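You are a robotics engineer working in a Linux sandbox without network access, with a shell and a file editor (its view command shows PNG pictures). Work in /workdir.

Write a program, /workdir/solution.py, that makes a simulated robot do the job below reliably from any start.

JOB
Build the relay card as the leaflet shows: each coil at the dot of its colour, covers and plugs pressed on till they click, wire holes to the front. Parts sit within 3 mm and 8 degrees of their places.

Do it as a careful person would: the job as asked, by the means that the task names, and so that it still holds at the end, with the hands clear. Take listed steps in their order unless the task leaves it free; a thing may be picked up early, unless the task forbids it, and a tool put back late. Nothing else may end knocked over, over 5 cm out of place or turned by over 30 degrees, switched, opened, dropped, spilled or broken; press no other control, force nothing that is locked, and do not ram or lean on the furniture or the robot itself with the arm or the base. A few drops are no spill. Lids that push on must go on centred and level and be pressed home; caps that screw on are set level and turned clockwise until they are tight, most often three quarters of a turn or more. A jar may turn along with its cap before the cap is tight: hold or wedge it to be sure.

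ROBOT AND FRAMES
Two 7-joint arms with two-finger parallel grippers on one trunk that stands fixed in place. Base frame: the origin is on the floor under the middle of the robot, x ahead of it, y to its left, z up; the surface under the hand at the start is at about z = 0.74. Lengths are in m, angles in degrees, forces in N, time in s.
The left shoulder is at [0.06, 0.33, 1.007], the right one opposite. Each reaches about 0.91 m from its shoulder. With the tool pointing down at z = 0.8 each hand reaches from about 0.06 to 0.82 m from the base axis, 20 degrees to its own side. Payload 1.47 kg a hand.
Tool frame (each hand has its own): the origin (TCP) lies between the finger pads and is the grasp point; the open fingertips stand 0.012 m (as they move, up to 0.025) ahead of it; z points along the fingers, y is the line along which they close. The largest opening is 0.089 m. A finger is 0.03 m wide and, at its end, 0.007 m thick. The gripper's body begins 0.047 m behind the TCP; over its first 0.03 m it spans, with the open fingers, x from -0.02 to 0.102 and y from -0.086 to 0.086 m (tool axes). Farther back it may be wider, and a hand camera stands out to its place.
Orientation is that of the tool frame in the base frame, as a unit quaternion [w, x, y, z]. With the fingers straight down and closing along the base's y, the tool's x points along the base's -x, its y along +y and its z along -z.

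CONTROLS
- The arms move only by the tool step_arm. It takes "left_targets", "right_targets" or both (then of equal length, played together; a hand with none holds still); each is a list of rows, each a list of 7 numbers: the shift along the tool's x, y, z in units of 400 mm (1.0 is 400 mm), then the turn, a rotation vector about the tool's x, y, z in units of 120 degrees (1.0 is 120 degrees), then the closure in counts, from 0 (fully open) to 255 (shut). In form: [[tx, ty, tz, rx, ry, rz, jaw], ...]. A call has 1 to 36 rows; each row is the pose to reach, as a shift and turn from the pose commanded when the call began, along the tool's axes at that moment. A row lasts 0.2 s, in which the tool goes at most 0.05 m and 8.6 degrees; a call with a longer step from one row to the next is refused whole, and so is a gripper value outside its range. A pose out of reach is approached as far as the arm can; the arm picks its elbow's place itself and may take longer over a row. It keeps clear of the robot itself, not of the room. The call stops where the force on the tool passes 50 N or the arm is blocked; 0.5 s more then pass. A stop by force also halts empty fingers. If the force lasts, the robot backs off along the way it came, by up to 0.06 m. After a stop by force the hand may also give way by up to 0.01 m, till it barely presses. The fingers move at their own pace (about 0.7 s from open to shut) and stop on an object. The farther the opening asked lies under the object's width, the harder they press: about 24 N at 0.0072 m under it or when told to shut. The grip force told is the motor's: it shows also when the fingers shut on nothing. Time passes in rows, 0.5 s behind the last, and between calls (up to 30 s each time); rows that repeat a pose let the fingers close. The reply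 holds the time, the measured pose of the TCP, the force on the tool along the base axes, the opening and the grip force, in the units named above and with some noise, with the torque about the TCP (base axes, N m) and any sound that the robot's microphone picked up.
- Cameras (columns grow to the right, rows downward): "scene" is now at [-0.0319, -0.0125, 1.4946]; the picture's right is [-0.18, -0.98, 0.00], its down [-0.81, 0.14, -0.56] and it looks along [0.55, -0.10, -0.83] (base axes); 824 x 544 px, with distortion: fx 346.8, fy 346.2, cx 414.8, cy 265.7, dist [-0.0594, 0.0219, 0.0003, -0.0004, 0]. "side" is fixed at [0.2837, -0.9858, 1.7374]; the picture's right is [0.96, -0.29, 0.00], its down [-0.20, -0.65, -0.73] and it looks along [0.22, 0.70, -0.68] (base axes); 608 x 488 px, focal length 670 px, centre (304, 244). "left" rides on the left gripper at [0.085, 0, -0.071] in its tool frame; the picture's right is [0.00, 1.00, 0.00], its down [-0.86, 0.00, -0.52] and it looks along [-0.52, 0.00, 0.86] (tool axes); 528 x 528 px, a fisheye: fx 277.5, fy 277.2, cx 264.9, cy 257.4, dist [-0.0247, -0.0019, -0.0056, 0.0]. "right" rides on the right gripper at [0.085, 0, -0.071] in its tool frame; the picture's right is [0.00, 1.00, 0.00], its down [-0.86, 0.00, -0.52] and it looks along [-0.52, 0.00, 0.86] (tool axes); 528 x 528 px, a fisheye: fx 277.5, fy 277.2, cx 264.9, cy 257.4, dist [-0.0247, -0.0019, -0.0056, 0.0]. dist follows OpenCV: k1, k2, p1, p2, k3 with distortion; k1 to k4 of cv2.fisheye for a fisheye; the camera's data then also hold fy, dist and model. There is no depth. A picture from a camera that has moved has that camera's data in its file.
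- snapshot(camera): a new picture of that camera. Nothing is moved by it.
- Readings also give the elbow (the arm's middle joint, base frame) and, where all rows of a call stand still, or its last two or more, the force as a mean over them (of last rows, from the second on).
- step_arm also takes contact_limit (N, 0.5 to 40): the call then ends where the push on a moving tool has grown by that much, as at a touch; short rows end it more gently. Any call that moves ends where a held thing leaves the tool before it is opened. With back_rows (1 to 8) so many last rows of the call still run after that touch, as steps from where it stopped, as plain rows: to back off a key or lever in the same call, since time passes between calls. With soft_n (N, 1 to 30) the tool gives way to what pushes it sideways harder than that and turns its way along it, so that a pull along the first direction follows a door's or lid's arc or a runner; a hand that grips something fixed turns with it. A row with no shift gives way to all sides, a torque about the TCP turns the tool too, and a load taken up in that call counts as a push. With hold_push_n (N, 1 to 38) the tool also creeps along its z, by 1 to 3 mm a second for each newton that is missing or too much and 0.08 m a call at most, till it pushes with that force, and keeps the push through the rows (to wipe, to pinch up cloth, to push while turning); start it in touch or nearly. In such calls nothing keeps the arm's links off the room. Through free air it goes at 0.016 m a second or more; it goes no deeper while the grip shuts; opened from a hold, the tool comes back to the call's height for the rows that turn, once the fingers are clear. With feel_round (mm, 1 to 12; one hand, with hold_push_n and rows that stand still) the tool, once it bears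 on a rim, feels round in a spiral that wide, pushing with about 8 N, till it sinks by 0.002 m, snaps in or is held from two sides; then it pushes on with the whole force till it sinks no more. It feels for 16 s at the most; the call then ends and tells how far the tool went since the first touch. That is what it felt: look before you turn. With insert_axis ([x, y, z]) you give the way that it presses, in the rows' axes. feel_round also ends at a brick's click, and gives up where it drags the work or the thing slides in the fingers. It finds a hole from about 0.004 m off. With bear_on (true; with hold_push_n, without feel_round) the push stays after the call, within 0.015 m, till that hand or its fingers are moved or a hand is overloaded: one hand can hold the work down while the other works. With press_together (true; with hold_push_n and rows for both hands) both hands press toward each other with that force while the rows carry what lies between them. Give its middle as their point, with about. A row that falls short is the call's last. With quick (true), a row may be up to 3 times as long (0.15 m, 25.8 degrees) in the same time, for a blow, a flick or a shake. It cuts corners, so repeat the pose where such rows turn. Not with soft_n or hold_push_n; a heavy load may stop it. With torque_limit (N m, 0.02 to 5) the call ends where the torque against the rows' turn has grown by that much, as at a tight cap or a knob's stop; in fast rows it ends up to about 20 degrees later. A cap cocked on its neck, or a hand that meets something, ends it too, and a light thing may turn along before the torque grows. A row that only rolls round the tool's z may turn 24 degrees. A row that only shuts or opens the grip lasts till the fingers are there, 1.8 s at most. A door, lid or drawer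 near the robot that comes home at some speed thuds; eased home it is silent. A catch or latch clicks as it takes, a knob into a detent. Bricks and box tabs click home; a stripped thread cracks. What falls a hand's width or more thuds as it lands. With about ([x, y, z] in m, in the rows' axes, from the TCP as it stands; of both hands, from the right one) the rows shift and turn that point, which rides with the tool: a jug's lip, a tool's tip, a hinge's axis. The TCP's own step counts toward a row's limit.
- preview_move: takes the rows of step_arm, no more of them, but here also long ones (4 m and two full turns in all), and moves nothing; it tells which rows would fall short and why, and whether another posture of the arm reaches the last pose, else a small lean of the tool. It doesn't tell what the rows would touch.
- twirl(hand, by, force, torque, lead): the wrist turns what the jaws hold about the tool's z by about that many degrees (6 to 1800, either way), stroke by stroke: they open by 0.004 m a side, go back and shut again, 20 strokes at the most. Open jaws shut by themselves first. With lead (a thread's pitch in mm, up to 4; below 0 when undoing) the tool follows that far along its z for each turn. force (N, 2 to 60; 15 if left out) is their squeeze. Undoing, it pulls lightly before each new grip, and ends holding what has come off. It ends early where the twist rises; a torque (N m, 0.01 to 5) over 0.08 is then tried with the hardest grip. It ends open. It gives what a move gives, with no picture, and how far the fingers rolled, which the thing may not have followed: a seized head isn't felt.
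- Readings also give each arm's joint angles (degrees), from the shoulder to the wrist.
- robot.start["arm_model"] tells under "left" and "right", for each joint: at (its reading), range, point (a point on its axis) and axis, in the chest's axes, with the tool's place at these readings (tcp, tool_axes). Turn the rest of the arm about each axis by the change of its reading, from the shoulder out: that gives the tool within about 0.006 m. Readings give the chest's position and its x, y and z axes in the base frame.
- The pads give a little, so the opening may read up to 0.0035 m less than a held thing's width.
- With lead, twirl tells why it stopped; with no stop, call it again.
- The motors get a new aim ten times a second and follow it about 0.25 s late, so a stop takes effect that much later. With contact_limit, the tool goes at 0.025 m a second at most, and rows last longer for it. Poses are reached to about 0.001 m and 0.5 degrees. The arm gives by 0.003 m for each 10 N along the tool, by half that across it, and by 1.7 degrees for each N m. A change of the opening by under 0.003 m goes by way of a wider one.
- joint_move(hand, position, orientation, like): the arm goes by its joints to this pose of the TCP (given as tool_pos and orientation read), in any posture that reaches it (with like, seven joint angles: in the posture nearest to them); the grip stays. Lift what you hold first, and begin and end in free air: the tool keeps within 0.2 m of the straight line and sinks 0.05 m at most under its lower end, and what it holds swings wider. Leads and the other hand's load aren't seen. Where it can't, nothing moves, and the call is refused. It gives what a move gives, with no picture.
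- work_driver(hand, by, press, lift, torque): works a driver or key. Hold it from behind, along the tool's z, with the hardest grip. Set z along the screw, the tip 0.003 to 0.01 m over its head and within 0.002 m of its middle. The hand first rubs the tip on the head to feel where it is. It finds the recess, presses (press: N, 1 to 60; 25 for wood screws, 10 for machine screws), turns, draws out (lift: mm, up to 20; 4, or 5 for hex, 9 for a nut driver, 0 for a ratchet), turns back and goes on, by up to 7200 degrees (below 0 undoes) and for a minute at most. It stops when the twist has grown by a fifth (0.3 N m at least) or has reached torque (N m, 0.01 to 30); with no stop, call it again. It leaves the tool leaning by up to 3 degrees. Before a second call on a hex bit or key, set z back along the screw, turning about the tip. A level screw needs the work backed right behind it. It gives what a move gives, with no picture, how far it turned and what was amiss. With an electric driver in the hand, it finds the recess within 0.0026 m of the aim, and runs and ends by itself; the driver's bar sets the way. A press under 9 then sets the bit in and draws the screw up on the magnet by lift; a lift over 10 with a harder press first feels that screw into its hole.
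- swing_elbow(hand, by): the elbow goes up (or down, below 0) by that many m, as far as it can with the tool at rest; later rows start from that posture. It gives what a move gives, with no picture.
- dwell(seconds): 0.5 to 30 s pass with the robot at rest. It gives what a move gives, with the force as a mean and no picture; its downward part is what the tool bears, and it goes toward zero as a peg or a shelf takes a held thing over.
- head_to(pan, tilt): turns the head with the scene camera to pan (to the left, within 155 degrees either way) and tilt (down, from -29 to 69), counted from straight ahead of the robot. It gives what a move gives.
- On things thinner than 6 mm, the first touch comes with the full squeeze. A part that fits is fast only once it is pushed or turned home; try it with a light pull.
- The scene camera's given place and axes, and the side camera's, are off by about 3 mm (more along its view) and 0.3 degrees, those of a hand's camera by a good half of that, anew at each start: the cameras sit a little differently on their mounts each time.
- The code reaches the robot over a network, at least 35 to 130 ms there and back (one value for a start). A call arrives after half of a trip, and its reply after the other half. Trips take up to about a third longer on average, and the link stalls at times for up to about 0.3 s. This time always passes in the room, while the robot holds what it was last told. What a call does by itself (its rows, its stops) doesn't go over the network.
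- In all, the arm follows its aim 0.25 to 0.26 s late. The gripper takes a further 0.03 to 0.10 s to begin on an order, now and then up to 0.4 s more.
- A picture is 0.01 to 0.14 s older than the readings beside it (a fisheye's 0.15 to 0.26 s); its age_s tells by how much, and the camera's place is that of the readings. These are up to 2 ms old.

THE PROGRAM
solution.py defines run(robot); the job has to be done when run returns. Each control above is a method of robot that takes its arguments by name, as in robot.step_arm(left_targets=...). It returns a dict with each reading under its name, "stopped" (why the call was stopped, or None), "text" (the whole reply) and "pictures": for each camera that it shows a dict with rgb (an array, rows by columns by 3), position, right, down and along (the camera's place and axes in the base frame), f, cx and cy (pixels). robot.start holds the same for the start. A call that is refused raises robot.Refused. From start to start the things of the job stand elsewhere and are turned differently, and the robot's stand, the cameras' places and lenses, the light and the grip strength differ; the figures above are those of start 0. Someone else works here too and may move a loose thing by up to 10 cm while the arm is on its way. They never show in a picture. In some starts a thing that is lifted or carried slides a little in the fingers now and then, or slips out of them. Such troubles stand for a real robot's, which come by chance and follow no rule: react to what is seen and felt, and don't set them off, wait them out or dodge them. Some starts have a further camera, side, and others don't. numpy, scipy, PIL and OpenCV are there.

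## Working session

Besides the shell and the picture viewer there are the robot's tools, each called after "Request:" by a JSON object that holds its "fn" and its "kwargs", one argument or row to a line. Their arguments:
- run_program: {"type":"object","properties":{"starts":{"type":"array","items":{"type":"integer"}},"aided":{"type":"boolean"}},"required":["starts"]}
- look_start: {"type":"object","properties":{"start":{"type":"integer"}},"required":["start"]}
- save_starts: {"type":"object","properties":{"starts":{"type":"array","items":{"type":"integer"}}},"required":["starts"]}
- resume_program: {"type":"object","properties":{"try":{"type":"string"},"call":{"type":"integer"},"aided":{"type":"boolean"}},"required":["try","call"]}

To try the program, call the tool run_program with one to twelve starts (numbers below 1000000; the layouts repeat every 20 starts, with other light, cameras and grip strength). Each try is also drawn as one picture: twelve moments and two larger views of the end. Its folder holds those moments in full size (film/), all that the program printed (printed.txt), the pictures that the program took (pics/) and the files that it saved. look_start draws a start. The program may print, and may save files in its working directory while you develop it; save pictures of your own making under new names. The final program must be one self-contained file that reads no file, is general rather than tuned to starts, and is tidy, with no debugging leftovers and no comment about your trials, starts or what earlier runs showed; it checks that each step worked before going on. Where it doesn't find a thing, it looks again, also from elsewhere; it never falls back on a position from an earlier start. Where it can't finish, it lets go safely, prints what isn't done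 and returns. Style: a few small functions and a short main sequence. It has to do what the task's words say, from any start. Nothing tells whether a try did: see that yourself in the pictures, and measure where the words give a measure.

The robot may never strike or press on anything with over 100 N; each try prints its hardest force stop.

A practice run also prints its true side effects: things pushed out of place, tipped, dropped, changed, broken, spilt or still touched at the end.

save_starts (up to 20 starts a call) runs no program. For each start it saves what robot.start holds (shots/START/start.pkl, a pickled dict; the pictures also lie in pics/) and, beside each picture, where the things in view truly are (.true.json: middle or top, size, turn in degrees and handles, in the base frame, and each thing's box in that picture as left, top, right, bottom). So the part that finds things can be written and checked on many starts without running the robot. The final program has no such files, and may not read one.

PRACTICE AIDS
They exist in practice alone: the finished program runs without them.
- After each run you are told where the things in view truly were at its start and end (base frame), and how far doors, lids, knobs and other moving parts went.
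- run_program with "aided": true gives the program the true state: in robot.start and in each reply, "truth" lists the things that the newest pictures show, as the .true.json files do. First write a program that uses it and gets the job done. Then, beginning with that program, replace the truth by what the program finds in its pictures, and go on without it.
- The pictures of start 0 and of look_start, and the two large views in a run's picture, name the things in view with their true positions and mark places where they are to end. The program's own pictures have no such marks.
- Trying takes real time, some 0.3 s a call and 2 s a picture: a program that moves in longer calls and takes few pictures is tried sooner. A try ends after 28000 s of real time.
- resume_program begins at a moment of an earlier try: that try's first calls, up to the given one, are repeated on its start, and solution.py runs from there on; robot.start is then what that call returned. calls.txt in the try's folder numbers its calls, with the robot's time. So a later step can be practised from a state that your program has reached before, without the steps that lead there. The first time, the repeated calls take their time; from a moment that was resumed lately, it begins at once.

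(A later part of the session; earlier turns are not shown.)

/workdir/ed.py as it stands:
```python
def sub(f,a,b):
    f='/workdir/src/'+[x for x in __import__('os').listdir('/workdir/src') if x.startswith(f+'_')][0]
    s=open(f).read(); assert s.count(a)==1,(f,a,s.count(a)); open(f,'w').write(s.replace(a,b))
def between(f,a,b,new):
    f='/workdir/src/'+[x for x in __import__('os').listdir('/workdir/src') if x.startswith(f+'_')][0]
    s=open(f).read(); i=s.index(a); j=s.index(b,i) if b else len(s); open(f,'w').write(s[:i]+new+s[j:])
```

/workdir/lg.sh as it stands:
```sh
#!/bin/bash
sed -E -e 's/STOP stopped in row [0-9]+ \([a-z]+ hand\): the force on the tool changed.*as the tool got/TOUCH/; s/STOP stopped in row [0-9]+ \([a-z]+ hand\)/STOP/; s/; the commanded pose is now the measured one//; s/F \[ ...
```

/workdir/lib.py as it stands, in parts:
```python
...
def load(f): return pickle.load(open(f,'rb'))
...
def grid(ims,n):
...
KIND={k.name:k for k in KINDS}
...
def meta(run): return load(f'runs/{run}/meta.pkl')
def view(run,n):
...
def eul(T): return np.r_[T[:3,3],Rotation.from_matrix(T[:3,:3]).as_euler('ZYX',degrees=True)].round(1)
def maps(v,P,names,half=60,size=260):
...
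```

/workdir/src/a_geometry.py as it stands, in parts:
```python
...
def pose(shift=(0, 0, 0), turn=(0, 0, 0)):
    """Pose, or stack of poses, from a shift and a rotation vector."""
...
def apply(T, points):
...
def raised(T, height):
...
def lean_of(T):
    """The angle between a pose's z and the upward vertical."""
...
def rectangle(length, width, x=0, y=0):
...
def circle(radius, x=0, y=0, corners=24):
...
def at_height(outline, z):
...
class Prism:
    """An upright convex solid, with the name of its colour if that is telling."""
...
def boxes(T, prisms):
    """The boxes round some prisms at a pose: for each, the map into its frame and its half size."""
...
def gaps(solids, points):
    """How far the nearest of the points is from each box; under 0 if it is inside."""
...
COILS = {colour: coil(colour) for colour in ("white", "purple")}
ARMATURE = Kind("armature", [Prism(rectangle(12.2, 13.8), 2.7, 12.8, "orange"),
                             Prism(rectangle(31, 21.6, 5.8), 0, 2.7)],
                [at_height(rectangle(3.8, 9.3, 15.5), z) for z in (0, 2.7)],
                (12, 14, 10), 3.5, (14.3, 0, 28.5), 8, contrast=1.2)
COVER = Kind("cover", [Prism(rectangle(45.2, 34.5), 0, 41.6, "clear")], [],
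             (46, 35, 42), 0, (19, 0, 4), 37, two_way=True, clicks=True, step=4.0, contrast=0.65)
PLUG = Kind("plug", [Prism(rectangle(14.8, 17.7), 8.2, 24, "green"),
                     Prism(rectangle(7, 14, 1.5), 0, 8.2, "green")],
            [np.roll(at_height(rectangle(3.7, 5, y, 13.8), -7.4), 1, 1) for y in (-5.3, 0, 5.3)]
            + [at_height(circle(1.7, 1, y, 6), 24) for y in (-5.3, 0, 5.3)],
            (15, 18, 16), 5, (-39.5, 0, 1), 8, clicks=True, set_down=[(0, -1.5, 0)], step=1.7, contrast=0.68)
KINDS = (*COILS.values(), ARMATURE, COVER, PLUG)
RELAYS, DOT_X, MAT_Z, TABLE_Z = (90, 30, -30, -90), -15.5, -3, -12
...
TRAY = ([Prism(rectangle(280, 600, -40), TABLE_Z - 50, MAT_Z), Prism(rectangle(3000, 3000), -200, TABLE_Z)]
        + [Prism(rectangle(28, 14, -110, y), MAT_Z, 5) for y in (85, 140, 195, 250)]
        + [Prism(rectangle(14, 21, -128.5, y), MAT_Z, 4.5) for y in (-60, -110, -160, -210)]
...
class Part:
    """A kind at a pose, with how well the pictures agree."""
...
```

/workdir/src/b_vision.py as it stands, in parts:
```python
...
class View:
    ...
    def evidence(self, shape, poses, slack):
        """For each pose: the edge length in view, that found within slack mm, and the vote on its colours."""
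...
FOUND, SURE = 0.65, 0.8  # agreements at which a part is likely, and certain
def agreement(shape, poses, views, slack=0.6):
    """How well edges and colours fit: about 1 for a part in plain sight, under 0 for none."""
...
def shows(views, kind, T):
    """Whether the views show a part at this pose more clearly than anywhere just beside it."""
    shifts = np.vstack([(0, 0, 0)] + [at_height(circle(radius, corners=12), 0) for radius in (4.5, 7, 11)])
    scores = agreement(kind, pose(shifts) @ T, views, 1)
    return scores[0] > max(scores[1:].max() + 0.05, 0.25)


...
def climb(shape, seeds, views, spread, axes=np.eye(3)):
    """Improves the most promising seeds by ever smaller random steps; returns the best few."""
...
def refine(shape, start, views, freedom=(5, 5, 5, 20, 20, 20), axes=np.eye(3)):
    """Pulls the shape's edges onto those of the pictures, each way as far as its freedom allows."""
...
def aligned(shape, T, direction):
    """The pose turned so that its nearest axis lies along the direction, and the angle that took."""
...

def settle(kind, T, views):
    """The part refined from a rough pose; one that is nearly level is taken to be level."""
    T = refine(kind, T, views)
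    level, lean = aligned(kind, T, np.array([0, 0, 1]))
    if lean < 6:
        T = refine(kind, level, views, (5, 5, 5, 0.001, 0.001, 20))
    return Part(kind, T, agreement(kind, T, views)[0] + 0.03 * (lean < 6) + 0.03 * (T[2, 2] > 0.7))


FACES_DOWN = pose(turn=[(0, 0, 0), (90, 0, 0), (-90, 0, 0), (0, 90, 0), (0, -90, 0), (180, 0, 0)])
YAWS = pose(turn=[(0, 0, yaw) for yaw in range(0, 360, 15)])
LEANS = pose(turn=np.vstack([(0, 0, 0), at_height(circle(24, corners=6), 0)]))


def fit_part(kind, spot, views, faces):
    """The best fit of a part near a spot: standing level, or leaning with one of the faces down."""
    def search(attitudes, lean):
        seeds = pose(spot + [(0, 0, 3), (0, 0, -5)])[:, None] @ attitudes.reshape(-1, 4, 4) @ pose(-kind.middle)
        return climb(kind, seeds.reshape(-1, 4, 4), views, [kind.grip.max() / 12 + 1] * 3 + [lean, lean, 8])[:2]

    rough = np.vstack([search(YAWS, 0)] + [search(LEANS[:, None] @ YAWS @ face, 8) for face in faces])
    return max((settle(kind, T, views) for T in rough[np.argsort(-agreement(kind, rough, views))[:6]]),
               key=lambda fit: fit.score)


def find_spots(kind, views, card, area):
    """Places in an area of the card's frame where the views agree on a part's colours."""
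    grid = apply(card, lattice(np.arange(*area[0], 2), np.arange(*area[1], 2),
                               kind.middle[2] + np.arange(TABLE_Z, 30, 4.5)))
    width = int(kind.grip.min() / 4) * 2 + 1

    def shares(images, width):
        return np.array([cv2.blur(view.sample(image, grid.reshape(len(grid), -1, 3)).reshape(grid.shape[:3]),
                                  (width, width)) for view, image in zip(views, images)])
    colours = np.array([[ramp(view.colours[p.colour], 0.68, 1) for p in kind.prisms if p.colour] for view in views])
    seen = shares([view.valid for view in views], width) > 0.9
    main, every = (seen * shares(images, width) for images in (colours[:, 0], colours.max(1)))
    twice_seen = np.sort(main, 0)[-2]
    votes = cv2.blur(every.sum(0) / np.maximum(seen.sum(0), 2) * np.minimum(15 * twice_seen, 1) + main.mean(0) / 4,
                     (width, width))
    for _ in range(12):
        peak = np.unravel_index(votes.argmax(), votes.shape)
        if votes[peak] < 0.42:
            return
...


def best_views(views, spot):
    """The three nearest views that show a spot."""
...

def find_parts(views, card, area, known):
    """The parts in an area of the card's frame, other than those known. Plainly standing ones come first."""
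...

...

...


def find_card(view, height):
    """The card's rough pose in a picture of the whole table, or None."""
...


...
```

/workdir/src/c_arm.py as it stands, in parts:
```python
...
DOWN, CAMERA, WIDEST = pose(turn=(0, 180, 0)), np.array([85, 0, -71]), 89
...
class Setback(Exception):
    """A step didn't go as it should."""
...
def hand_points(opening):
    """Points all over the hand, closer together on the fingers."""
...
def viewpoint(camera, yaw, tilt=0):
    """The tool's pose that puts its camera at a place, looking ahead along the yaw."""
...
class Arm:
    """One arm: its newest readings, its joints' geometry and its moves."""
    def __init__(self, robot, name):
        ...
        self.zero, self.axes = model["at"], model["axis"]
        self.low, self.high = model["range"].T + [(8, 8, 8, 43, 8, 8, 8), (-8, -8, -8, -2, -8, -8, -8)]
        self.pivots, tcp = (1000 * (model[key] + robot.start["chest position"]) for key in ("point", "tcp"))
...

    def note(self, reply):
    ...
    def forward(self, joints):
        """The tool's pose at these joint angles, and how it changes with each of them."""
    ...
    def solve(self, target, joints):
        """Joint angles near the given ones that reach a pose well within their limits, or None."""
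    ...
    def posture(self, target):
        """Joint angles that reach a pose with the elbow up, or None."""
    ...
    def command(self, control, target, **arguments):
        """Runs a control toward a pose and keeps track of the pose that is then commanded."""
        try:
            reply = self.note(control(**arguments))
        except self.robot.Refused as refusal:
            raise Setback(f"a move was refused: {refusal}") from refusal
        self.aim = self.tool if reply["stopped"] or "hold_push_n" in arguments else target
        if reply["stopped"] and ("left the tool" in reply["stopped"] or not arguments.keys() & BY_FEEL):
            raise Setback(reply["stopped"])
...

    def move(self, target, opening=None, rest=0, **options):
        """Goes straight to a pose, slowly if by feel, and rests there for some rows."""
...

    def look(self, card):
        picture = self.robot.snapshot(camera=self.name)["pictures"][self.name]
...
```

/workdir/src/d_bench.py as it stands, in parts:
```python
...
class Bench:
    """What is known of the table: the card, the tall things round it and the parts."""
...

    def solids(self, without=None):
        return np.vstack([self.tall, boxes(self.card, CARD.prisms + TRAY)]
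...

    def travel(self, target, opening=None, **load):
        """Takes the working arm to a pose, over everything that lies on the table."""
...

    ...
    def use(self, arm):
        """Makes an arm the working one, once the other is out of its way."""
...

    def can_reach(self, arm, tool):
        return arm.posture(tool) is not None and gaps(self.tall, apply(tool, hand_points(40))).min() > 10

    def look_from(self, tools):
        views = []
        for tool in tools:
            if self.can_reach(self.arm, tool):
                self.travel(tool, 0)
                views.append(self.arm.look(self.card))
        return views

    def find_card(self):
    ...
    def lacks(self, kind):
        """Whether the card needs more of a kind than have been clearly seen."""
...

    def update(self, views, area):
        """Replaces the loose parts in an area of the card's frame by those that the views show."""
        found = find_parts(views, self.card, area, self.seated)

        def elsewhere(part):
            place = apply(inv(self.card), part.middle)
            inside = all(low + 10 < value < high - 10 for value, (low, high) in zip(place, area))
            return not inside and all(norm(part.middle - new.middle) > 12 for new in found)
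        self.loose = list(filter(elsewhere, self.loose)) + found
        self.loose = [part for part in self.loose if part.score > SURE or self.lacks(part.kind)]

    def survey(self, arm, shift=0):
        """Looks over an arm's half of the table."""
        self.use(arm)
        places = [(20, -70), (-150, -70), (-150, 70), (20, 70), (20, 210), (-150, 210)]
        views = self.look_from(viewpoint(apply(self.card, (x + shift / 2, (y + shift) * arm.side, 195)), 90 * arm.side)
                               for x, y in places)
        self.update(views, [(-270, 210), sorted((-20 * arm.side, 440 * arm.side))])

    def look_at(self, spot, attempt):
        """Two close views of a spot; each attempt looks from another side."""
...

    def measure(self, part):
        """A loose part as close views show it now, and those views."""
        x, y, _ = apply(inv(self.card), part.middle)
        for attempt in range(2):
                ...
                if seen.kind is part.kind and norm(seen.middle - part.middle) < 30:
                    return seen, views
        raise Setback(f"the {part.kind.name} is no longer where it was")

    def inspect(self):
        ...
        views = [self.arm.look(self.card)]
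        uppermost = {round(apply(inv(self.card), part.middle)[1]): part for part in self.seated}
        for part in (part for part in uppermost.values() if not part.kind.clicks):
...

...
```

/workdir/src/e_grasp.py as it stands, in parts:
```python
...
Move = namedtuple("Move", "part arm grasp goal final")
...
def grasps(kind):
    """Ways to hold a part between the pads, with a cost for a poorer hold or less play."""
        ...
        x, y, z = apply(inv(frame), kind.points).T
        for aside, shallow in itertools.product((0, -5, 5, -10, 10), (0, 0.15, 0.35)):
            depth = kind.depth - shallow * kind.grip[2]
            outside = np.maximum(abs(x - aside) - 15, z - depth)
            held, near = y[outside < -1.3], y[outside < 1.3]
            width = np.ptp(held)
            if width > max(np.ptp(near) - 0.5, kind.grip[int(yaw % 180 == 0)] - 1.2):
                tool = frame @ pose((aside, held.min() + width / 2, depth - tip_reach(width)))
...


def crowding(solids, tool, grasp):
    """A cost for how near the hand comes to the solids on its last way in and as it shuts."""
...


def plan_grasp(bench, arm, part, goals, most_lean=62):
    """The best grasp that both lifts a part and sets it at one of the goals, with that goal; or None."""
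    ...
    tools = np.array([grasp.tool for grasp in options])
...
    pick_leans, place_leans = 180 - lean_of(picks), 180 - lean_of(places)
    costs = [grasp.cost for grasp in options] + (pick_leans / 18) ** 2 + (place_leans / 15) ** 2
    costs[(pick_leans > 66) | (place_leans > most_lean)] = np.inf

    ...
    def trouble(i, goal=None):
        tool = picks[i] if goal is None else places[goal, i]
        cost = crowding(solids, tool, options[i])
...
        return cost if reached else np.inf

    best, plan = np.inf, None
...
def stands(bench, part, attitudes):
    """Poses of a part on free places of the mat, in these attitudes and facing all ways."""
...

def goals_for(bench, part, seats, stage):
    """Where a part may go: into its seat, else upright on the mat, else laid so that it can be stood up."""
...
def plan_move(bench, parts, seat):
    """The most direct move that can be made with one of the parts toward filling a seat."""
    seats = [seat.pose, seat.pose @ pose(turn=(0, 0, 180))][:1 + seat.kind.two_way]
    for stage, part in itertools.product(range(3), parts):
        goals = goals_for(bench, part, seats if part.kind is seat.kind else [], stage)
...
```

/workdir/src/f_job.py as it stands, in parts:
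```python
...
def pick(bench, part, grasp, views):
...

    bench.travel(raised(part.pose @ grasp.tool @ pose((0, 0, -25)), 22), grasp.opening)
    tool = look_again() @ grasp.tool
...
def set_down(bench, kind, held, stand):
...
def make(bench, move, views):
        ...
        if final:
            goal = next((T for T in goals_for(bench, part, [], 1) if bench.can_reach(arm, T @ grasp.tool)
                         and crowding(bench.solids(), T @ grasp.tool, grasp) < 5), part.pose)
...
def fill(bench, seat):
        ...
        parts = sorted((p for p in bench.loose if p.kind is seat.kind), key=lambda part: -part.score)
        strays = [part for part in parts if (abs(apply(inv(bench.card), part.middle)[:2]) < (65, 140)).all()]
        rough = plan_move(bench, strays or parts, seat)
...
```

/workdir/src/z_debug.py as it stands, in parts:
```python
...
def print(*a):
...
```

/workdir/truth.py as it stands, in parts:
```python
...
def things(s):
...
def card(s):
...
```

```bash
cd /workdir && ./lg.sh 007_start1 | grep -E "^> update" | head -6 | cut -c1-420;  ./lg.sh 007_start8 | grep -E "^> update" | sed -n 2p | cut -c1-420; ./lg.sh 007_start1 | grep -E "plan_move" | tail -6 | cut -c15-220; python - <<'E'
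from lib import *
ims=[]
for run,n,xy in [('007_start1',73,(55,200)),('007_start1',82,(55,200)),('007_start0',82,(54,201)),('007_start8',171,(0,255))]:
    v=view(run,n); P=apply(v.card,(*xy,8)); ims+=maps(v,P,('purple','white','orange'),60,230)[:2]
cv2.imwrite('v/a.png',grid(ims,4))
E
```

```text
> update [v35 v38 v41 v44 v47 v50] [cover(51.0 -260.6 -3.2|0 0 0)1.14 cover(-29.4 -190.5 -4.0|-180.0 0 0.0)1.06 armature(-134.7 9.2 -3.0|82.4 0 0)1.04 cover(-29.3 -260.9 -4.0|0.2 0 0)0.98 plug(-142.3 -191.2 3.8|-79.8 -90.0 0)1.00 plug(-129.7 -60.1 -2.7|-0.2 0 0)0.92 plug(-129.8 -109.9 -2.7|2.3 0 0)0.90 plug(-148.8 -141.9 -3.3|-81.5 0 0)0.90 cover(50.8 -190.4 -3.6|-179.7 0 0.0)0.85] n 9 cpu43.1
> update [v55 v58 v61 v64 v67 v70] [white coil(-0.6 255.9 -2.7|0.7 0 0)1.14 white coil(54.6 201.0 -2.9|-0.5 0 0)1.07 purple coil(54.8 256.4 -3.1|-0.7 0 0)1.01 armature(-135.3 9.1 -2.5|82.9 0 0)1.01 armature(27.5 339.3 -10.5|-165.5 0 0)1.01 armature(90.3 143.8 -2.4|124.1 0 0)1.00 armature(-193.8 231.5 -10.5|-170.4 0 0)0.96 purple coil(-0.5 200.7 -2.8|179.5 0 0)0.89] n 16 cpu45.7
> update [v73 v76] [purple coil(54.0 255.0 -2.3|-180.0 0 0)1.09 purple coil(-0.7 199.9 -2.3|-178.0 0 0)0.97] n 15 cpu0.6
> update [v79 v82] [purple coil(-0.7 199.7 -2.7|-178.9 0 0)1.05 purple coil(54.2 255.1 -2.3|-0.6 0 0.0)0.97] n 15 cpu0.4
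> update [v86 v89 v92 v95 v98 v101] [white coil(-0.7 255.2 -2.3|-179.6 0 0)1.11 white coil(54.4 200.5 -2.6|179.7 0 0)1.10 purple coil(54.4 255.6 -2.5|0.6 0 0)1.02 armature(90.6 144.0 -2.8|123.8 0 0)1.00 armature(-193.6 231.2 -10.6|-169.7 0 0)0.99 armature(-135.1 9.4 -2.9|82.9 0 0)0.98 armature(27.3 338.8 -9.6|-166.6 4.8 -4.5)0.96 purple coil(-0.7 200.4 -2.3|179.7 0 0)0.89] n 16 cpu40.8
> update [v104 v107] [purple coil(-0.8 199.7 -2.7|-178.7 0 0)1.05 purple coil(54.1 255.0 -2.2|179.7 0 0)1.00] n 15 cpu0.4
> update [v55 v58 v61 v64 v67 v70] [white coil(55.4 199.7 -3.5|0.0 0 0)1.10 armature(-142.8 161.0 -3.6|118.3 0 0)1.09 armature(8.1 295.9 -3.4|146.5 0 0)1.04 white coil(0.4 254.6 -3.1|0.6 0 0.0)1.04 purple coil(55.4 254.7 -3.2|0.6 0 0)1.01 armature(-94.5 101.4 2.1|-36.5 -0.6 -28.8)0.98 armature(-62.4 313.5 -7.3|-134.2 -11.5 10.6)0.91 purple coil(14.3 211.5 -3.2|-171.9 0 0.0)0.79] n 16 cpu43.3
 [plug(-142.7 -191.3 4.3|-80.3 -90.0 0)1.11 right G[10.8 (24.5 0 9.5|180.0 75.0 180.0) w17.7 o30] (-113.9 10.0 4.4|0.0 -90.0 0) False] cpu147.6
 [plug(-142.7 -191.3 3.9|-79.7 -90.0 0)1.05 right G[10.8 (24.5 0 9.5|180.0 75.0 180.0) w17.7 o30] (-113.9 10.0 4.4|0.0 -90.0 0) False] cpu141.0
 [plug(-113.9 10.0 4.4|0.0 -90.0 0)1.00 left G[12.3 (21.4 0 33.1|180.0 -30.0 0) w17.7 o30] (-129.7 10.3 -2.9|45.0 -1.5 0) False] cpu2.9
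 [plug(-114.4 9.9 4.7|0.3 -90.0 0)1.00 left G[6.3 (19.8 0 30.3|180.0 -30.0 0) w17.7 o30] (-129.7 10.3 -2.9|45.0 -1.5 0) False] cpu3.5
 [plug(-129.7 10.3 -2.9|45.0 -1.5 0)1.00 left G[0.0 (0 0 35.9|0.0 0 0) w17.7 o30] (-39.5 -90.0 1.0|0.0 0 0.0) True] cpu0.0
 [plug(-129.4 9.8 -2.6|45.3 0 0.0)0.99 left G[0.0 (0 0 35.9|0.0 0 0) w17.7 o30] (-39.5 -90.0 1.0|0.0 0 0.0) True] cpu0.0
```

View /workdir/v/a.png

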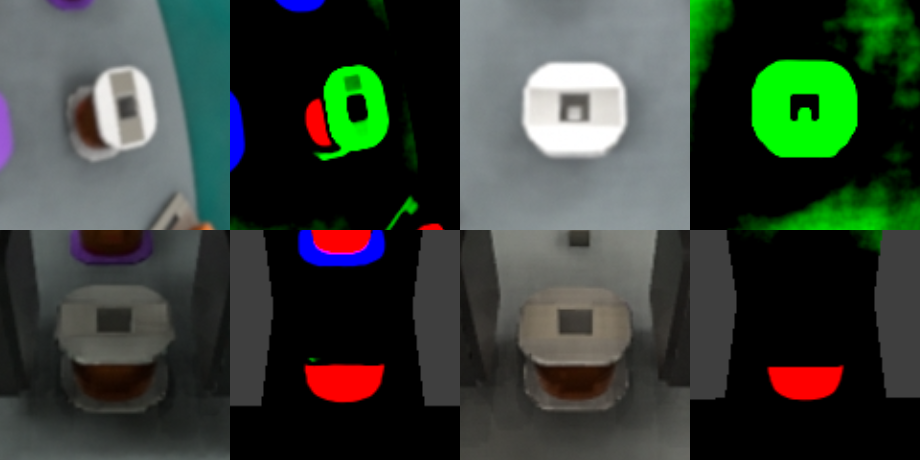

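```bash
cd /workdir && python - <<'E'
from lib import *
for ns in [(73,76),(79,82),(104,107)]:
    V=[view('007_start1',n) for n in ns]; card=V[0].card; k=KIND['white coil']
    S=list(find_spots(k,V,card,[(0,110),(145,255)])); print([apply(inv(card),s).round() for s in S])
    T=card@pose((54.5,200.3,-3)); print([np.ravel(v.evidence(k,T,0.6)).round() for v in V],k.length,k.area,settle(k,T,V).score)
    for s in S:
        p=fit_part(k,s,V,()); print(eul(inv(card)@p.pose),p.score)
E
for r in 0 1 8; do grep '^> shows' runs/007_start$r/log.txt; done | sed -E 's/> shows \[v[0-9]+\] /1 /; s/> shows \[.*\] /2 /; s/ coil//; s/\(.*\)//' | awk '{k=$2; a[k]=a[k]" "$3"/"$4; if($3<0.62||$4<0.2) b[k]=b[k]" "$3"/"$4; n[k]++} END{for(k in a)print k,n[k],b[k]}'
```

```text
[array([ 84., 145.,  11.])]
[array([322., 266., 216.], dtype=float32), array([277., 199., 250.], dtype=float32)] 249.0096564582084 435.7535598245649 1.1916852920868863
[ 81.5 151.4  -2.3  34.5  -0.   -0. ] -0.29391388908203553
[array([ 88., 145.,  11.])]
[array([316., 259., 154.], dtype=float32), array([296., 235., 250.], dtype=float32)] 249.0096564582084 435.7535598245649 1.2029715383377277
[ 91.4 139.9   3.9   1.    0.   -0. ] -0.2187894641900604
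[array([ 88., 145.,  11.])]
[array([316., 246., 159.], dtype=float32), array([296., 238., 248.], dtype=float32)] 249.0096564582084 435.7535598245649 1.2207964068447419
[ 84.1 157.6  11.9  30.2  -0.   -0. ] -0.14715047495538636
purple 44 
white 52  0.50/0.63 0.23/0.45 0.43/0.41 0.21/0.44 0.48/0.57 0.26/0.44
armature 80  1.07/0.19
plug 48  -0.59/-0.22 0.61/0.49 0.60/0.29 -0.01/-0.23
cover 24  0.45/0.39 0.96/0.16 0.68/0.07
```

```bash
cd /workdir && python - <<'E'
from lib import *
ims=[]
for ns in [(73,76),(79,82),(104,107)]:
    V=[view('007_start1',n) for n in ns]; card=V[0].card; k=KIND['white coil']
    S=list(find_spots(k,V,card,[(-55.6,54.4),(201,311)])); print([apply(inv(card),s).round() for s in S])
    T=card@pose((-0.5,255.3,-3)); print([np.ravel(v.evidence(k,T,0.6)).round() for v in V],settle(k,T,V).score)
    for s in S:
        p=fit_part(k,s,V,()); print(eul(inv(card)@p.pose),p.score)
    for v in V: ims+=maps(v,apply(T,k.middle),('purple','white','orange'),60,150)[:2]
cv2.imwrite('v/a.png',grid(ims,4))
E
```

```text
[]
[array([320., 274., 179.], dtype=float32), array([325., 246., 170.], dtype=float32)] 1.2004924008760087
[]
[array([327., 247., 108.], dtype=float32), array([322., 240., 203.], dtype=float32)] 1.0968486419106636
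[]
[array([328., 226., 112.], dtype=float32), array([328., 239., 202.], dtype=float32)] 1.1488188180140162
```

View /workdir/v/a.png

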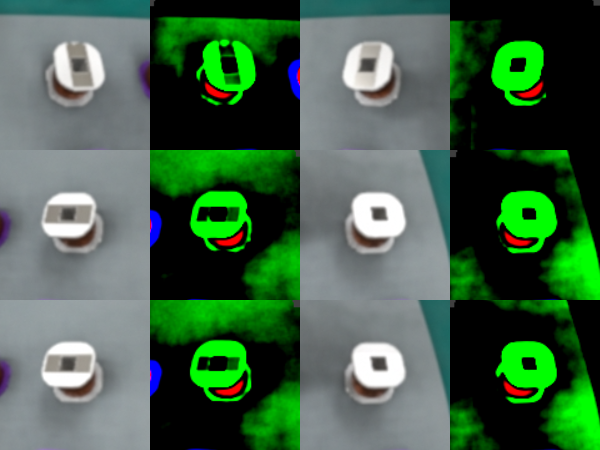

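```bash
cd /workdir && python - <<'E'
from ed import *
sub('b','scores[1:].max() + 0.05, 0.25)','scores[1:].max(), 0.05)')
between('b','def settle','def find_spots','''def settle(kind, T, views):
    """The part refined from a rough pose; one that is nearly level is taken to be level."""
    T = refine(kind, T, views)
    level, lean = aligned(kind, T, np.array([0, 0, 1]))
    if lean < 6:
        T = refine(kind, level, views, (5, 5, 5, 0.001, 0.001, 20))
    return Part(kind, T, agreement(kind, T, views)[0] + 0.03 * (lean < 6) + 0.03 * (T[2, 2] > 0.7))


FACES_DOWN = pose(turn=[(0, 0, 0), (90, 0, 0), (-90, 0, 0), (0, 90, 0), (0, -90, 0), (180, 0, 0)])
YAWS = pose(turn=[(0, 0, yaw) for yaw in range(0, 360, 15)])
LEANS = pose(turn=np.vstack([(0, 0, 0), at_height(circle(24, corners=6), 0)]))


def fit_part(kind, spot, views, card, thorough):
    """The best fit of a part near a spot: standing level or, if thorough, also leaning or turned over."""
    def search(place, attitudes, lean):
        seeds = (place @ attitudes @ pose(-kind.middle)).reshape(-1, 4, 4)
        return climb(kind, seeds, views, [kind.grip.max() / 12 + 1] * 3 + [lean, lean, 8])[:2]

    def best_of(poses, count):
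        fits = [settle(kind, T, views) for T in poses[np.argsort(-agreement(kind, poses, views))[:count]]]
        for fit in fits:
            fit.score += 0.04 * min(gaps(boxes(card, GROUND), apply(fit.pose, kind.edges)).min() + 2, 0)
        return max(fits, key=lambda fit: fit.score)

    place = pose(spot + [(0, 0, 3), (0, 0, -5)]).reshape(2, 1, 1, 4, 4)
    fit = best_of(search(place, YAWS, 0), 2)
    if thorough and fit.score > -0.1:
        fit = best_of(np.vstack([[fit.pose], search(place, LEANS[:, None] @ YAWS, 8),
                                 search(place, YAWS[:, None] @ FACES_DOWN[1:], 10)]), 3)
    if thorough and fit.score > 0.4:
        middle = fit.pose @ pose(kind.middle)
        fit = best_of(np.vstack([[fit.pose]] + [search(middle, face @ YAWS[::6], 4) for face in FACES_DOWN]), 5)
    return fit


''')
between('b','def find_parts','def find_card','''def find_parts(views, card, spots, known):
    """The parts at some pairs of kind and spot, other than those known. Plainly standing ones come first."""
    parts = list(known)

    def apart(kind, spot):
        return all(norm((spot - p.middle) * (1, 1, 0.8)) > 0.45 * (kind.grip.min() + p.kind.grip.min()) for p in parts)

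    for thorough, least in ((False, 0.92), (True, FOUND)):
        fits = [fit_part(kind, spot, best_views(views, spot), card, thorough) for kind, spot in spots if apart(kind, spot)]
        for fit in sorted(fits, key=lambda part: -part.score):
            if fit.score > least and apart(fit.kind, fit.middle):
                parts.append(fit)
    return parts[len(known):]


''')
sub('b','votes[peak] < 0.42','votes[peak] < 0.36')
between('a','TRAY = ','        + [Prism(rectangle(28','''GROUND = [Prism(rectangle(110, 260), -99, 0), Prism(rectangle(280, 600, -40), -99, MAT_Z),
          Prism(rectangle(3000, 3000), -200, TABLE_Z)]
TRAY = (GROUND
''')
between('d','    def update(self','    def look_at','''    def update(self, views, area):
        """Replaces the loose parts in an area of the card's frame by those that the views show."""
        def inside(part):
            return all(low + 10 < value < high - 10 for value, (low, high) in zip(self.place(part), area))
        spots = [(kind, spot) for kind in KINDS for spot in find_spots(kind, views, self.card, area)]
        spots += [(part.kind, part.middle) for part in filter(inside, self.loose)]
        found = find_parts(views, self.card, spots, self.seated)
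        self.loose = found + [part for part in self.loose
                              if not inside(part) and all(norm(part.middle - new.middle) > 12 for new in found)]
        self.loose = [part for part in self.loose if part.score > SURE or self.lacks(part.kind)]

    def survey(self, arm, shift=0):
        """Looks over an arm's half of the table."""
        self.use(arm)
        places = [(20, -70), (-150, -70), (-150, 70), (20, 70), (20, 210), (-150, 210)]
        views = self.look_from(viewpoint(apply(self.card, (x + shift / 2, (y + shift) * arm.side, 195)), 90 * arm.side)
                               for x, y in places)
        self.update(views, [(-270, 210), sorted((-20 * arm.side, 440 * arm.side))])

''')
sub('d','''    def solids(''','''    def place(self, part):
        return apply(inv(self.card), part.middle)

    def solids(''')
sub('d','x, y, _ = apply(inv(self.card), part.middle)','x, y, _ = self.place(part)')
sub('d','round(apply(inv(self.card), part.middle)[1])','round(self.place(part)[1])')
sub('d','''                    return seen, views
''','''                    self.loose.remove(seen)
                    self.loose.append(max(seen, fit_part(seen.kind, seen.middle, views, self.card, True),
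                                          key=lambda fit: fit.score))
                    return self.loose[-1], views
''')
between('d','    def can_reach','    def look_from','''    def can_reach(self, arm, tool):
        """Whether an arm takes a pose with ease, its hand and wrist clear of tall things and the other shoulder."""
        wrist = apply(tool, (0, 0, -270))
        if (norm((wrist - arm.pivots[0] * (1, -1, 1))[:2]) < 290
                or gaps(self.tall, wrist).min() < norm((wrist - tool[:3, 3])[:2]) / 2
                or gaps(self.tall, apply(tool, hand_points(40))).min() < 5):
            return False
        joints = arm.posture(tool)
        return joints is not None and abs(joints[6]) < 162

''')
between('c','    def travel(self','    def look(self','''    def swing(self, way, postures):
        """Rises to the first pose of a way and goes on by the joints; tells whether the robot took that way."""
        if way[0][2, 3] > self.aim[2, 3] + 1:
            self.move(way[0])
        for T, joints in zip(way[1:], postures[1:]):
            turn = np.roll(Rotation.from_matrix(T[:3, :3]).as_quat(), 1)
            try:
                self.command(self.robot.joint_move, T, hand=self.name, position=(T[:3, 3] / 1000).tolist(),
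                             orientation=turn.tolist(), like=joints.tolist())
            except self.robot.Refused:
                return False
        return True

    def travel(self, target, solids, opening=None, load=np.zeros((0, 3))):
        """Goes up, across and down to a pose, as low as the solids allow; if need be, with the arm drawn in."""
        points = np.vstack([hand_points(round(max(self.opening, opening or 0))), load])
        heights = np.array([0, 12, 25, 40, 55, 70, 90, 120, 160, 220]) + min(self.aim[2, 3], target[2, 3])
        drawn_in = pose((330, 200 * self.side, 900), (0, 0, 160 * self.side)) @ DOWN
        for height, stops in itertools.product(heights, ([target], [drawn_in, target])):
            way = [raised(T, max(0, height - T[2, 3])) for T in (self.aim, *stops)]
            postures = [self.solve(way[0], self.joints) if height > self.aim[2, 3] else self.joints,
                        *map(self.posture, way[1:])]
            if any(joints is None for joints in postures):
                continue
            passed = np.linspace(postures[:-1], postures[1:], 20).reshape(-1, 7)
            if all(gaps(solids, apply(self.forward(joints)[0], points)).min() > 3 for joints in passed):
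                if self.swing(way, postures):
                    return self.move(target, opening, rest=2)
        raise Setback("there is no free way")

''')
sub('c','''        try:
            reply = self.note(control(**arguments))
        except self.robot.Refused as refusal:
            raise Setback(f"a move was refused: {refusal}") from refusal
''','''        reply = self.note(control(**arguments))
''')
sub('c','[(8, 8, 8, 43, 8, 8, 8), (-8, -8, -8, -2, -8, -8, -8)]','[(8, 8, 120, 43, 8, 8, 4), (-8, -8, -120, -2, -8, -8, -4)]')
between('e','def crowding','def plan_grasp','''def hover(tool):
    """The pose from which the hand goes in, and to which it backs off."""
    return raised(tool @ pose((0, 0, -25)), 22)


def crowding(solids, tool, grasp):
    """A cost for how near the hand comes to the solids on its last way in and as it shuts."""
    solids, room = solids[gaps(solids, tool[:3, 3]) < 230], np.inf
    way = [tool, tool @ pose((0, 0, -12)), tool @ pose((0, 0, -25)), hover(tool), raised(tool, 15)]
    for T, opening in [(tool, round(grasp.width))] + [(T, grasp.opening) for T in way]:
        room = np.minimum(room, gaps(solids, apply(T, hand_points(opening))))
        if room.min() < 0.8:
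            return np.inf
    return np.maximum(3.5 - room, 0).sum() * 2


''')
sub('e','''        cost = crowding(solids, tool, options[i])
        reached = cost < np.inf and all(arm.posture(raised(tool, up)) is not None for up in (0, 90))
        return cost if reached else np.inf
''','''        reached = bench.can_reach(arm, tool) and bench.can_reach(arm, raised(hover(tool), 55))
        return crowding(solids, tool, options[i]) if reached else np.inf
''')
sub('e','''    picks, places = part.pose @ tools, np.reshape(goals, (-1, 1, 4, 4)) @ tools
''','''    stack = np.reshape(goals, (-1, 1, 4, 4))
    picks, places = part.pose @ tools, stack @ tools
''')
sub('e','(place_leans / 15) ** 2','(place_leans / 15) ** 2 + lean_of(stack) / 3')
between('e','def goals_for',None,'''def goals_for(bench, part, seat, stage):
    """Where a part may go: into the seat, else upright on the mat, else laid so that it can be stood up."""
    if stage == 0:
        return [seat.pose, seat.pose @ pose(turn=(0, 0, 180))][:1 + seat.kind.two_way]
    upright = stands(bench, part, pose(turn=part.kind.set_down))
    if stage == 1:
        return upright
    lying = sorted(stands(bench, part, FACES_DOWN[1:5]), key=lambda T: -round(abs(T[1, 2]), 1))
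    useful = (T for T in lying if plan_grasp(bench, bench.arms[int(T[1, 2] < 0)], part, upright, start=T))
    return list(itertools.islice(useful, 8))


def plan_move(bench, parts, seat):
    """The most direct move of one of the parts toward a seat, or else one that takes a neighbour away."""
    if not parts:
        raise Setback(f"no {seat.kind.name} is in sight")
    neighbours = [other for other in bench.loose if 0 < norm(other.middle - parts[0].middle) < 65]
    for stage, part in [*itertools.product(range(3), parts), *itertools.product([1], neighbours)]:
        goals = goals_for(bench, part, seat, stage)
        for arm in sorted(bench.arms, key=lambda arm: -arm.side * bench.place(part)[1]):
            plan = plan_grasp(bench, arm, part, goals, 62 if stage else 20)
            if plan:
                return Move(part, arm, *plan, stage == 0)
    raise Setback(f"there is no room to grip the {seat.kind.name}")


''')
sub('e','most_lean=62):','most_lean=62, start=None):')
sub('e','picks, places = part.pose @ tools','picks, places = (part.pose if start is None else start) @ tools')
sub('e','''[:1 + seat.kind.two_way]
    upright''','''[:(1 + seat.kind.two_way) * (part.kind is seat.kind)]
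    upright''')
sub('f','bench.travel(raised(part.pose @ grasp.tool @ pose((0, 0, -25)), 22), grasp.opening)','bench.travel(hover(part.pose @ grasp.tool), grasp.opening)')
sub('f','goals_for(bench, part, [], 1)','stands(bench, part, pose(turn=part.kind.set_down[:1]))')
sub('f','abs(apply(inv(bench.card), part.middle)[:2])','abs(bench.place(part)[:2])')
sub('a','8, contrast=1.2)','8,\n                set_down=[(0, 0, 0), *at_height(circle(25, corners=4), 0)], contrast=1.2)')
E
cat t_plan.py; cat truth.py; python -c "
from lib import *
print(meta('007_start8')['meta'][603]['truth'][-2:])"
```

```text
from lib import *
import truth,sys
class Fake:
    class Refused(Exception): pass
    def __init__(s,n): s.start=load(f'shots/{n}/start.pkl')
rng=np.random.default_rng(0)
for s in map(int,sys.argv[1:]):
    b=Bench(Fake(s)); b.card=pose(truth.card(s)); v=View(b.robot.start['pictures']['scene'],b.card)
    for t in truth.things(s):
        k=[k for k in KINDS if t['name'].endswith(k.name)][0]
        lo=np.min([q.low for q in k.prisms],0); hi=np.max([q.high for q in k.prisms],0)
        if t['tilt']>80: R=pose(turn=(0,0,t['yaw']+90))@pose(turn=(0,90,0))
        else: a=rng.uniform(0,6.28); R=pose(turn=t['tilt']*np.array([np.cos(a),np.sin(a),0]))@pose(turn=(0,0,t['yaw']+90))
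        b.loose.append(Part(k,pose(np.array(t['centre'])*1000+[0,0,.4])@R@pose(-(lo+hi)/2),1))
    for arm in b.arms:
        b.arm=arm; got=[]
        b.look_from=lambda tools: got.append([int(b.can_reach(T)) for T in tools]) or []
        b.update=lambda *a: []
        try: b.measure_card(arm)
        except Setback: pass
        b.survey(arm)
        if not all(got[0]+got[-1]): print(s,arm.name,got)
    for p in b.loose:
        rel=apply(inv(b.card),p.middle); b.arm=b.arms[int(rel[1]<0)]; seat=b.card@pose(np.add(p.kind.seat,(0,-90*b.arm.side,0)))
        got=[]; b.look_at(p.middle)
        t=time.time(); r=plan_grasp(b,p,[seat,seat@pose(turn=(0,0,180))][:1+p.kind.two_way],20); tag=''
        if not r: r=plan_grasp(b,p,stands(b,p),62); tag='STAGE'
        if not r or tag or r[0].cost>9 or not got: print(s,p.kind.name,rel.round(),round(lean_of(p.pose)),tag,r and (round(r[0].cost,1),round(180-lean_of(p.pose@r[0].tool)),round(180-lean_of(r[1]@r[0].tool)),round(r[0].width),r[0].opening),len(got),'t',round(time.time()-t,1))
import json,glob,numpy as np
def things(s):
    T={}
    for f in glob.glob(f'shots/{s}/pics/*.true.json'):
        for t in json.load(open(f))['things']: T[(t['name'],tuple(t['centre']))]=t
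    return list(T.values())
def card(s):
    from collections import Counter
    c=Counter()
    for t in things(s%20):
        if t['yaw']==-90 and t['tilt']==0:
            offs={'clear':[(a,b) for a in(-40,40) for b in(-210,-280)],'green':[(-140,b) for b in(-80,-130,-180,-230)],'purpl':[(-10,180),(45,235)],'white':[(45,180),(-10,235)]}.get(t['name'][:5],[])
            for a,b in offs: c[(round(t['centre'][0]*1000-a),round(t['centre'][1]*1000-b))]+=1
    x,y=c.most_common(1)[0][0]; return np.array([x-10,y-20,752.1])
[{'name': 'clear relay cover', 'centre': [0.459, -0.09, 0.777], 'size': [0.035, 0.046, 0.042], 'yaw': -91.0, 'tilt': 0, 'foot_top_z': [0.756, 0.798]}, {'name': 'green terminal plug', 'centre': [0.4, -0.15, 0.765], 'size': [0.018, 0.015, 0.024], 'yaw': -90.0, 'tilt': 2, 'foot_top_z': [0.752, 0.777]}]
```

```bash
cd /workdir && cat > t_plan.py <<'E'
import os; os.environ['OMP_NUM_THREADS']=os.environ['OPENBLAS_NUM_THREADS']='1'
from lib import *
import truth,sys
class Fake:
    class Refused(Exception): pass
    def __init__(s,n): s.start=load(f'shots/{n}/start.pkl'); s.step_arm=s.joint_move=None
def command(s,control,target,**k):
    if 'like' in k: s.joints=np.array(k['like'])
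    else:
        j=s.solve(target,s.joints)
        if j is None: print('   SHORT',s.name,s.joints.round(),eul(target))
        else: s.joints=j
    s.aim=s.tool=target; s.opening=s.asked_opening; return dict(stopped=None)
Arm.command=command; Arm.look=lambda s,c:0
rng=np.random.default_rng(int(sys.argv[1]))
REST={'armature':[(110,0,0),(-110,0,0),(0,-110,0),(180,0,0),(0,146,0)]}
for s in map(int,sys.argv[2:]):
    b=Bench(Fake(s)); b.card=pose(truth.card(s)); parts=[]
    b.tall=np.vstack([b.tall,boxes(b.card@pose((150,-100,-12),(0,18,0)),[Prism(rectangle(100,450,35),0,300)])])
    for t in truth.things(s):
        k=[k for k in KINDS if t['name'].endswith(k.name)][0]
        lo=np.min([q.low for q in k.prisms],0); hi=np.max([q.high for q in k.prisms],0)
        R=pose(turn=(0,0,t['yaw']+90))@pose(turn=(0,90*(t['tilt']>80),0))
        parts.append(Part(k,pose(np.array(t['centre'])*1000+[0,0,.4])@R@pose(-(lo+hi)/2),1))
    for a in b.arms: b.use(a)
    order=list(zip([COILS[c] for c in ('white','purple','purple','white')],RELAYS))+list(itertools.product((ARMATURE,COVER,PLUG),RELAYS))
    b.seats=[Part(k,b.card@pose(np.add(k.seat,(0,y,0)))) for k,y in order]
    for i in (rng.integers(0,4),rng.integers(4,8),rng.integers(4,8),rng.integers(8,12),15,15):
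        seat=b.seats[i]; k=seat.kind; b.seated=b.seats[:i]; b.loose=[p for p in parts if KINDS.index(p.kind)>max(1,KINDS.index(k))]
        R=pose(turn=REST[k.name][rng.integers(5)]) if k.name in REST else FACES_DOWN[rng.integers(1,6)]
        while 1:
            x,y=rng.uniform(-220,90),rng.uniform(-300,300); R2=pose(turn=(0,0,rng.uniform(0,360)))@R
            T=b.card@pose((x,y,(MAT_Z if x>-190 else TABLE_Z)-apply(R2,k.edges)[:,2].min()))@R2
            if gaps(b.solids(),apply(T,k.edges)).min()>-.2: break
        p=Part(k,T); out=[]; t=time.time()
        try:
            for n in range(5):
                b.loose.append(p); m=plan_move(b,[p],seat); b.loose.remove(p); b.use(m.arm); b.look_at(m.part.middle,0)
                out.append('%s%d/%d>%d%s'%(m.arm.name[0],180-lean_of(m.part.pose@m.grasp.tool),180-lean_of(m.goal@m.grasp.tool),lean_of(m.goal),'' if m.part is p else ' NB'))
                b.travel(hover(m.part.pose@m.grasp.tool),m.grasp.opening); m.arm.move(raised(m.part.pose@m.grasp.tool,20))
                b.travel(raised(m.goal@m.grasp.tool,15),load=apply(inv(m.grasp.tool),k.points)); m.arm.move(hover(m.goal@m.grasp.tool))
                if m.final: break
                if m.part is p: p=Part(k,aligned(k,m.goal,np.array([0,0,1]))[0])
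                else: b.loose.remove(m.part); b.loose.append(Part(m.part.kind,m.goal))
            else: out.append('LOOP')
        except Setback as e: out.append('FAIL '+str(e))
        print(s,k.name,round(x),round(y),round(lean_of(T)),*out,'t%.0f'%(time.time()-t),flush=True)
E
(timeout 550 python t_plan.py 1 8 0 > o1.txt 2>&1 &  timeout 550 python t_plan.py 2 18 19 > o2.txt 2>&1; wait); cat o1.txt o2.txt
```

```text
8 purple coil 74 -113 90 r0/0>89 r44/45>0 l0/0>0 t36
8 armature -211 152 110 l4/15>89 r44/19>24 l0/0>0 t42
8 armature -178 -58 146 r25/30>89 l44/19>24 l0/0>0 t38
8 cover -139 150 90 l59/30>0 l0/0>0 t1
8 plug 84 277 90 FAIL there is no room to grip the plug t59
8 plug 81 10 90 FAIL there is no room to grip the plug t50
0 purple coil -78 -263 90 r15/15>89 l59/30>0 l0/0>0 t44
0 armature 13 -211 180 r0/0>0 NB r0/0>0 NB r0/0>0 NB FAIL there is no room to grip the armature t147
0 armature -161 -251 110 r4/14>89 l44/19>24 l0/0>0 t35
0 cover 47 226 90 l0/0>89 l44/45>0 l0/0>0 t2
0 plug -218 87 90 l0/0>89 r59/28>1 l0/0>0 t28
0 plug -22 183 90 l0/0>89 l59/30>1 l0/0>0 t23
18 white coil -162 -267 90 r45/45>0 l0/0>0 t4
18 armature -86 102 146 FAIL there is no room to grip the armature t38
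18 armature 80 110 110 l4/14>89 l44/19>24 l0/0>0 t44
18 cover -162 -92 90 r30/59>0 l0/0>0 t2
18 plug -74 116 90 FAIL there is no room to grip the plug t56
18 plug -188 -179 180 FAIL there is no room to grip the plug t55
19 purple coil -153 -240 90 r0/0>89 r59/30>0 r0/0>0 t48
19 armature -36 160 180 FAIL there is no room to grip the armature t37
19 armature -167 -191 110 r4/15>89 l59/4>24 l0/0>0 t28
19 cover -185 -288 90 r44/45>0 l15/15>0 t1
19 plug -64 262 90 l30/60>1 l0/0>0 t3
19 plug 79 -164 90 r30/60>1 l0/0>0 t3
```

```bash
cd /workdir && python - <<'E'
from ed import *
sub('e','(0, 0.15, 0.35)):','(0, 0.15, 0.35, 0.65, 1)):')
sub('e','''            held, near = y[outside < -1.3], y[outside < 1.3]
            width = np.ptp(held)
            if width > max(''','''            held, near = y[outside < -1.3 - 2 * shallow ** 2], y[outside < 1.3]
            width = len(held) and np.ptp(held)
            if width and width > max(''')
E
cat > t_reach.py <<'E'
from lib import *
import truth
class R: start=load('shots/8/start.pkl'); Refused=Exception
print([len(grasps(k)) for k in KINDS])
for s in (8,18,19,1):
    b=Bench(R); b.card=pose(truth.card(s)); b.tall=np.vstack([b.tall,boxes(b.card@pose((150,-100,-12),(0,18,0)),[Prism(rectangle(100,450,35),0,300)])])
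    for arm in b.arms:
        print(s,arm.name[0],*['%d:'%lean+''.join('x' if all(b.can_reach(arm,X) for X in (T,raised(hover(T),55))) else '.' for az in range(0,360,15) for T in [b.card@pose((-130,10,5),(0,0,az))@pose(turn=(0,abs(lean),0))@pose((0,0,35),(0,0,180*(lean<0)))@DOWN]) for lean in (60,45,-45,30,-30)])
E
python t_reach.py
```

```text
[2608, 2608, 3660, 2880, 3800]
8 l 60:...xxx..xx.............. 45:xxxxxxxxx.x............x -45:xxxxxxxx..x............x 30:xxxxxxxxxxx...........xx -30:xxxxxxxx.xx........xxxxx
8 r 60:.....................x.. 45:..........xxx.....xxxxxx -45:xxxxxxx...xxx.....xxxxxx 30:x.....xxxxxxxx...xxxxxxx -30:xxxxxxxxxxxxxx...xxxxxxx
18 l 60:...x.................... 45:.xxxxxxx....xxx......... -45:xxxxxxxx....xxx...xxxxxx 30:xxxxxxxx...xxxxxxxx..... -30:xxxxxxxx...xxxxxxxxxxxxx
18 r 60:.............x.....xxx.. 45:xxx..........xxxx.xxxxxx -45:xxx..........xxx..xxxxxx 30:xxx..........xxxxxxxxxxx -30:xxxxxx.......xxx.xxxxxxx
19 l 60:...xxxx.xx.x............ 45:.xxxxxx..x.x............ -45:.xxxxxx....x............ 30:xxxxxxxxxxxx.....xx....x -30:xxxxxxxxxxxx.....xx....x
19 r 60:.....xxx..x.......xxxx.. 45:.....xxxxxxxx..xxxxxxxxx -45:xxxxxxxxxxxxx...xxxxxxxx 30:.....xxxxxxxxxx.xxxxxxxx -30:xxxxxxxxxxxxxx..xxxxxxxx
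1 l 60:...xxxx......x...xx..... 45:xxxxxxxxxx.xxxx..xxx.... -45:xxxxxxxxx..xxxx..xxxxxxx 30:xxxxxxxxxxxxxxxxxxxx.... -30:xxxxxxxxx.xxxxxxxxxxxxxx
1 r 60:............x.x.x.xxxx.. 45:x.....xx....xx.xxxxxxxxx -45:x.....xx....xx..xxxxxxxx 30:xx...xxxxxxxxxxxxxxxxxxx -30:xxxxxxxxxxxxxxx.xxxxxxxx
```

```bash
cd /workdir && cat > t_reach2.py <<'E'
from lib import *
import truth
class R: start=load('shots/8/start.pkl'); Refused=Exception
b=Bench(R); b.card=pose(truth.card(18)); arm=b.arms[1]; arm.low=np.full(7,-999); arm.high=-arm.low
f=arm.forward
def f0(j):
    T,s=f(j); s[:,2]=0; return T,s
for az in range(0,360,30):
    T=b.card@pose((-130,10,5),(0,0,az))@pose(turn=(0,60,0))@pose((0,0,35))@DOWN; o=[]
    for arm.forward in (f,f0):
        for X in (T,raised(hover(T),55)):
            q=arm.posture(X); o.append(None if q is None else q.round().astype(int))
    print(az,*o)
E
python t_reach2.py
```

```text
0 [  36   61    6   68   31  101 -147] [  35   56    5   61   32  111 -142] [  40   61    0   67   34  102 -149] [  38   56    0   61   35  113 -144]
30 None None None None
60 None None None None
90 None None None None
120 [ 83  60  -6  70 -31 100 147] [ 84  55  -5  64 -33 110 142] [ 79  60   0  70 -35 101 149] [ 81  55   0  63 -36 111 144]
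150 [ 90  42  -7 104 -50  75 146] [ 90  32  -3 103 -49  85 141] [ 85  42   0 104 -54  78 148] [ 88  32   0 103 -50  86 141]
180 [ 93  28  -9 129 -80  57 153] [ 87  13   1 133 -74  64 142] [ 84  28   0 129 -83  60 153] [ 88  13   0 133 -74  64 142]
210 [  86   19  -11  145 -126   47  167] [  67   -3    9  153 -114   42  149] [  75   18    0  146 -126   49  165] [  76   -3    0  153 -114   43  148]
240 [ 57  44   2 154  -1 -78  -2] [ 61  18  -3 167  -2 -65   1] [ 58  44   0 154  -1 -78  -1] [ 58  18   0 167  -2 -65   0]
270 [  32   19   11  145  123   47 -166] [  50   -2   -9  152  111   44 -148] [  43   18    0  145  124   50 -164] [  42   -2    0  152  111   44 -148]
300 [  25   29    9  128   78   57 -152] [  31   14   -1  132   72   65 -142] [  34   28    0  128   81   61 -153] [  30   14    0  132   72   65 -142]
330 [  28   43    7  102   49   76 -146] [  29   33    3  101   48   86 -141] [  34   43    0  102   52   79 -148] [  31   33    0  101   49   87 -141]
```

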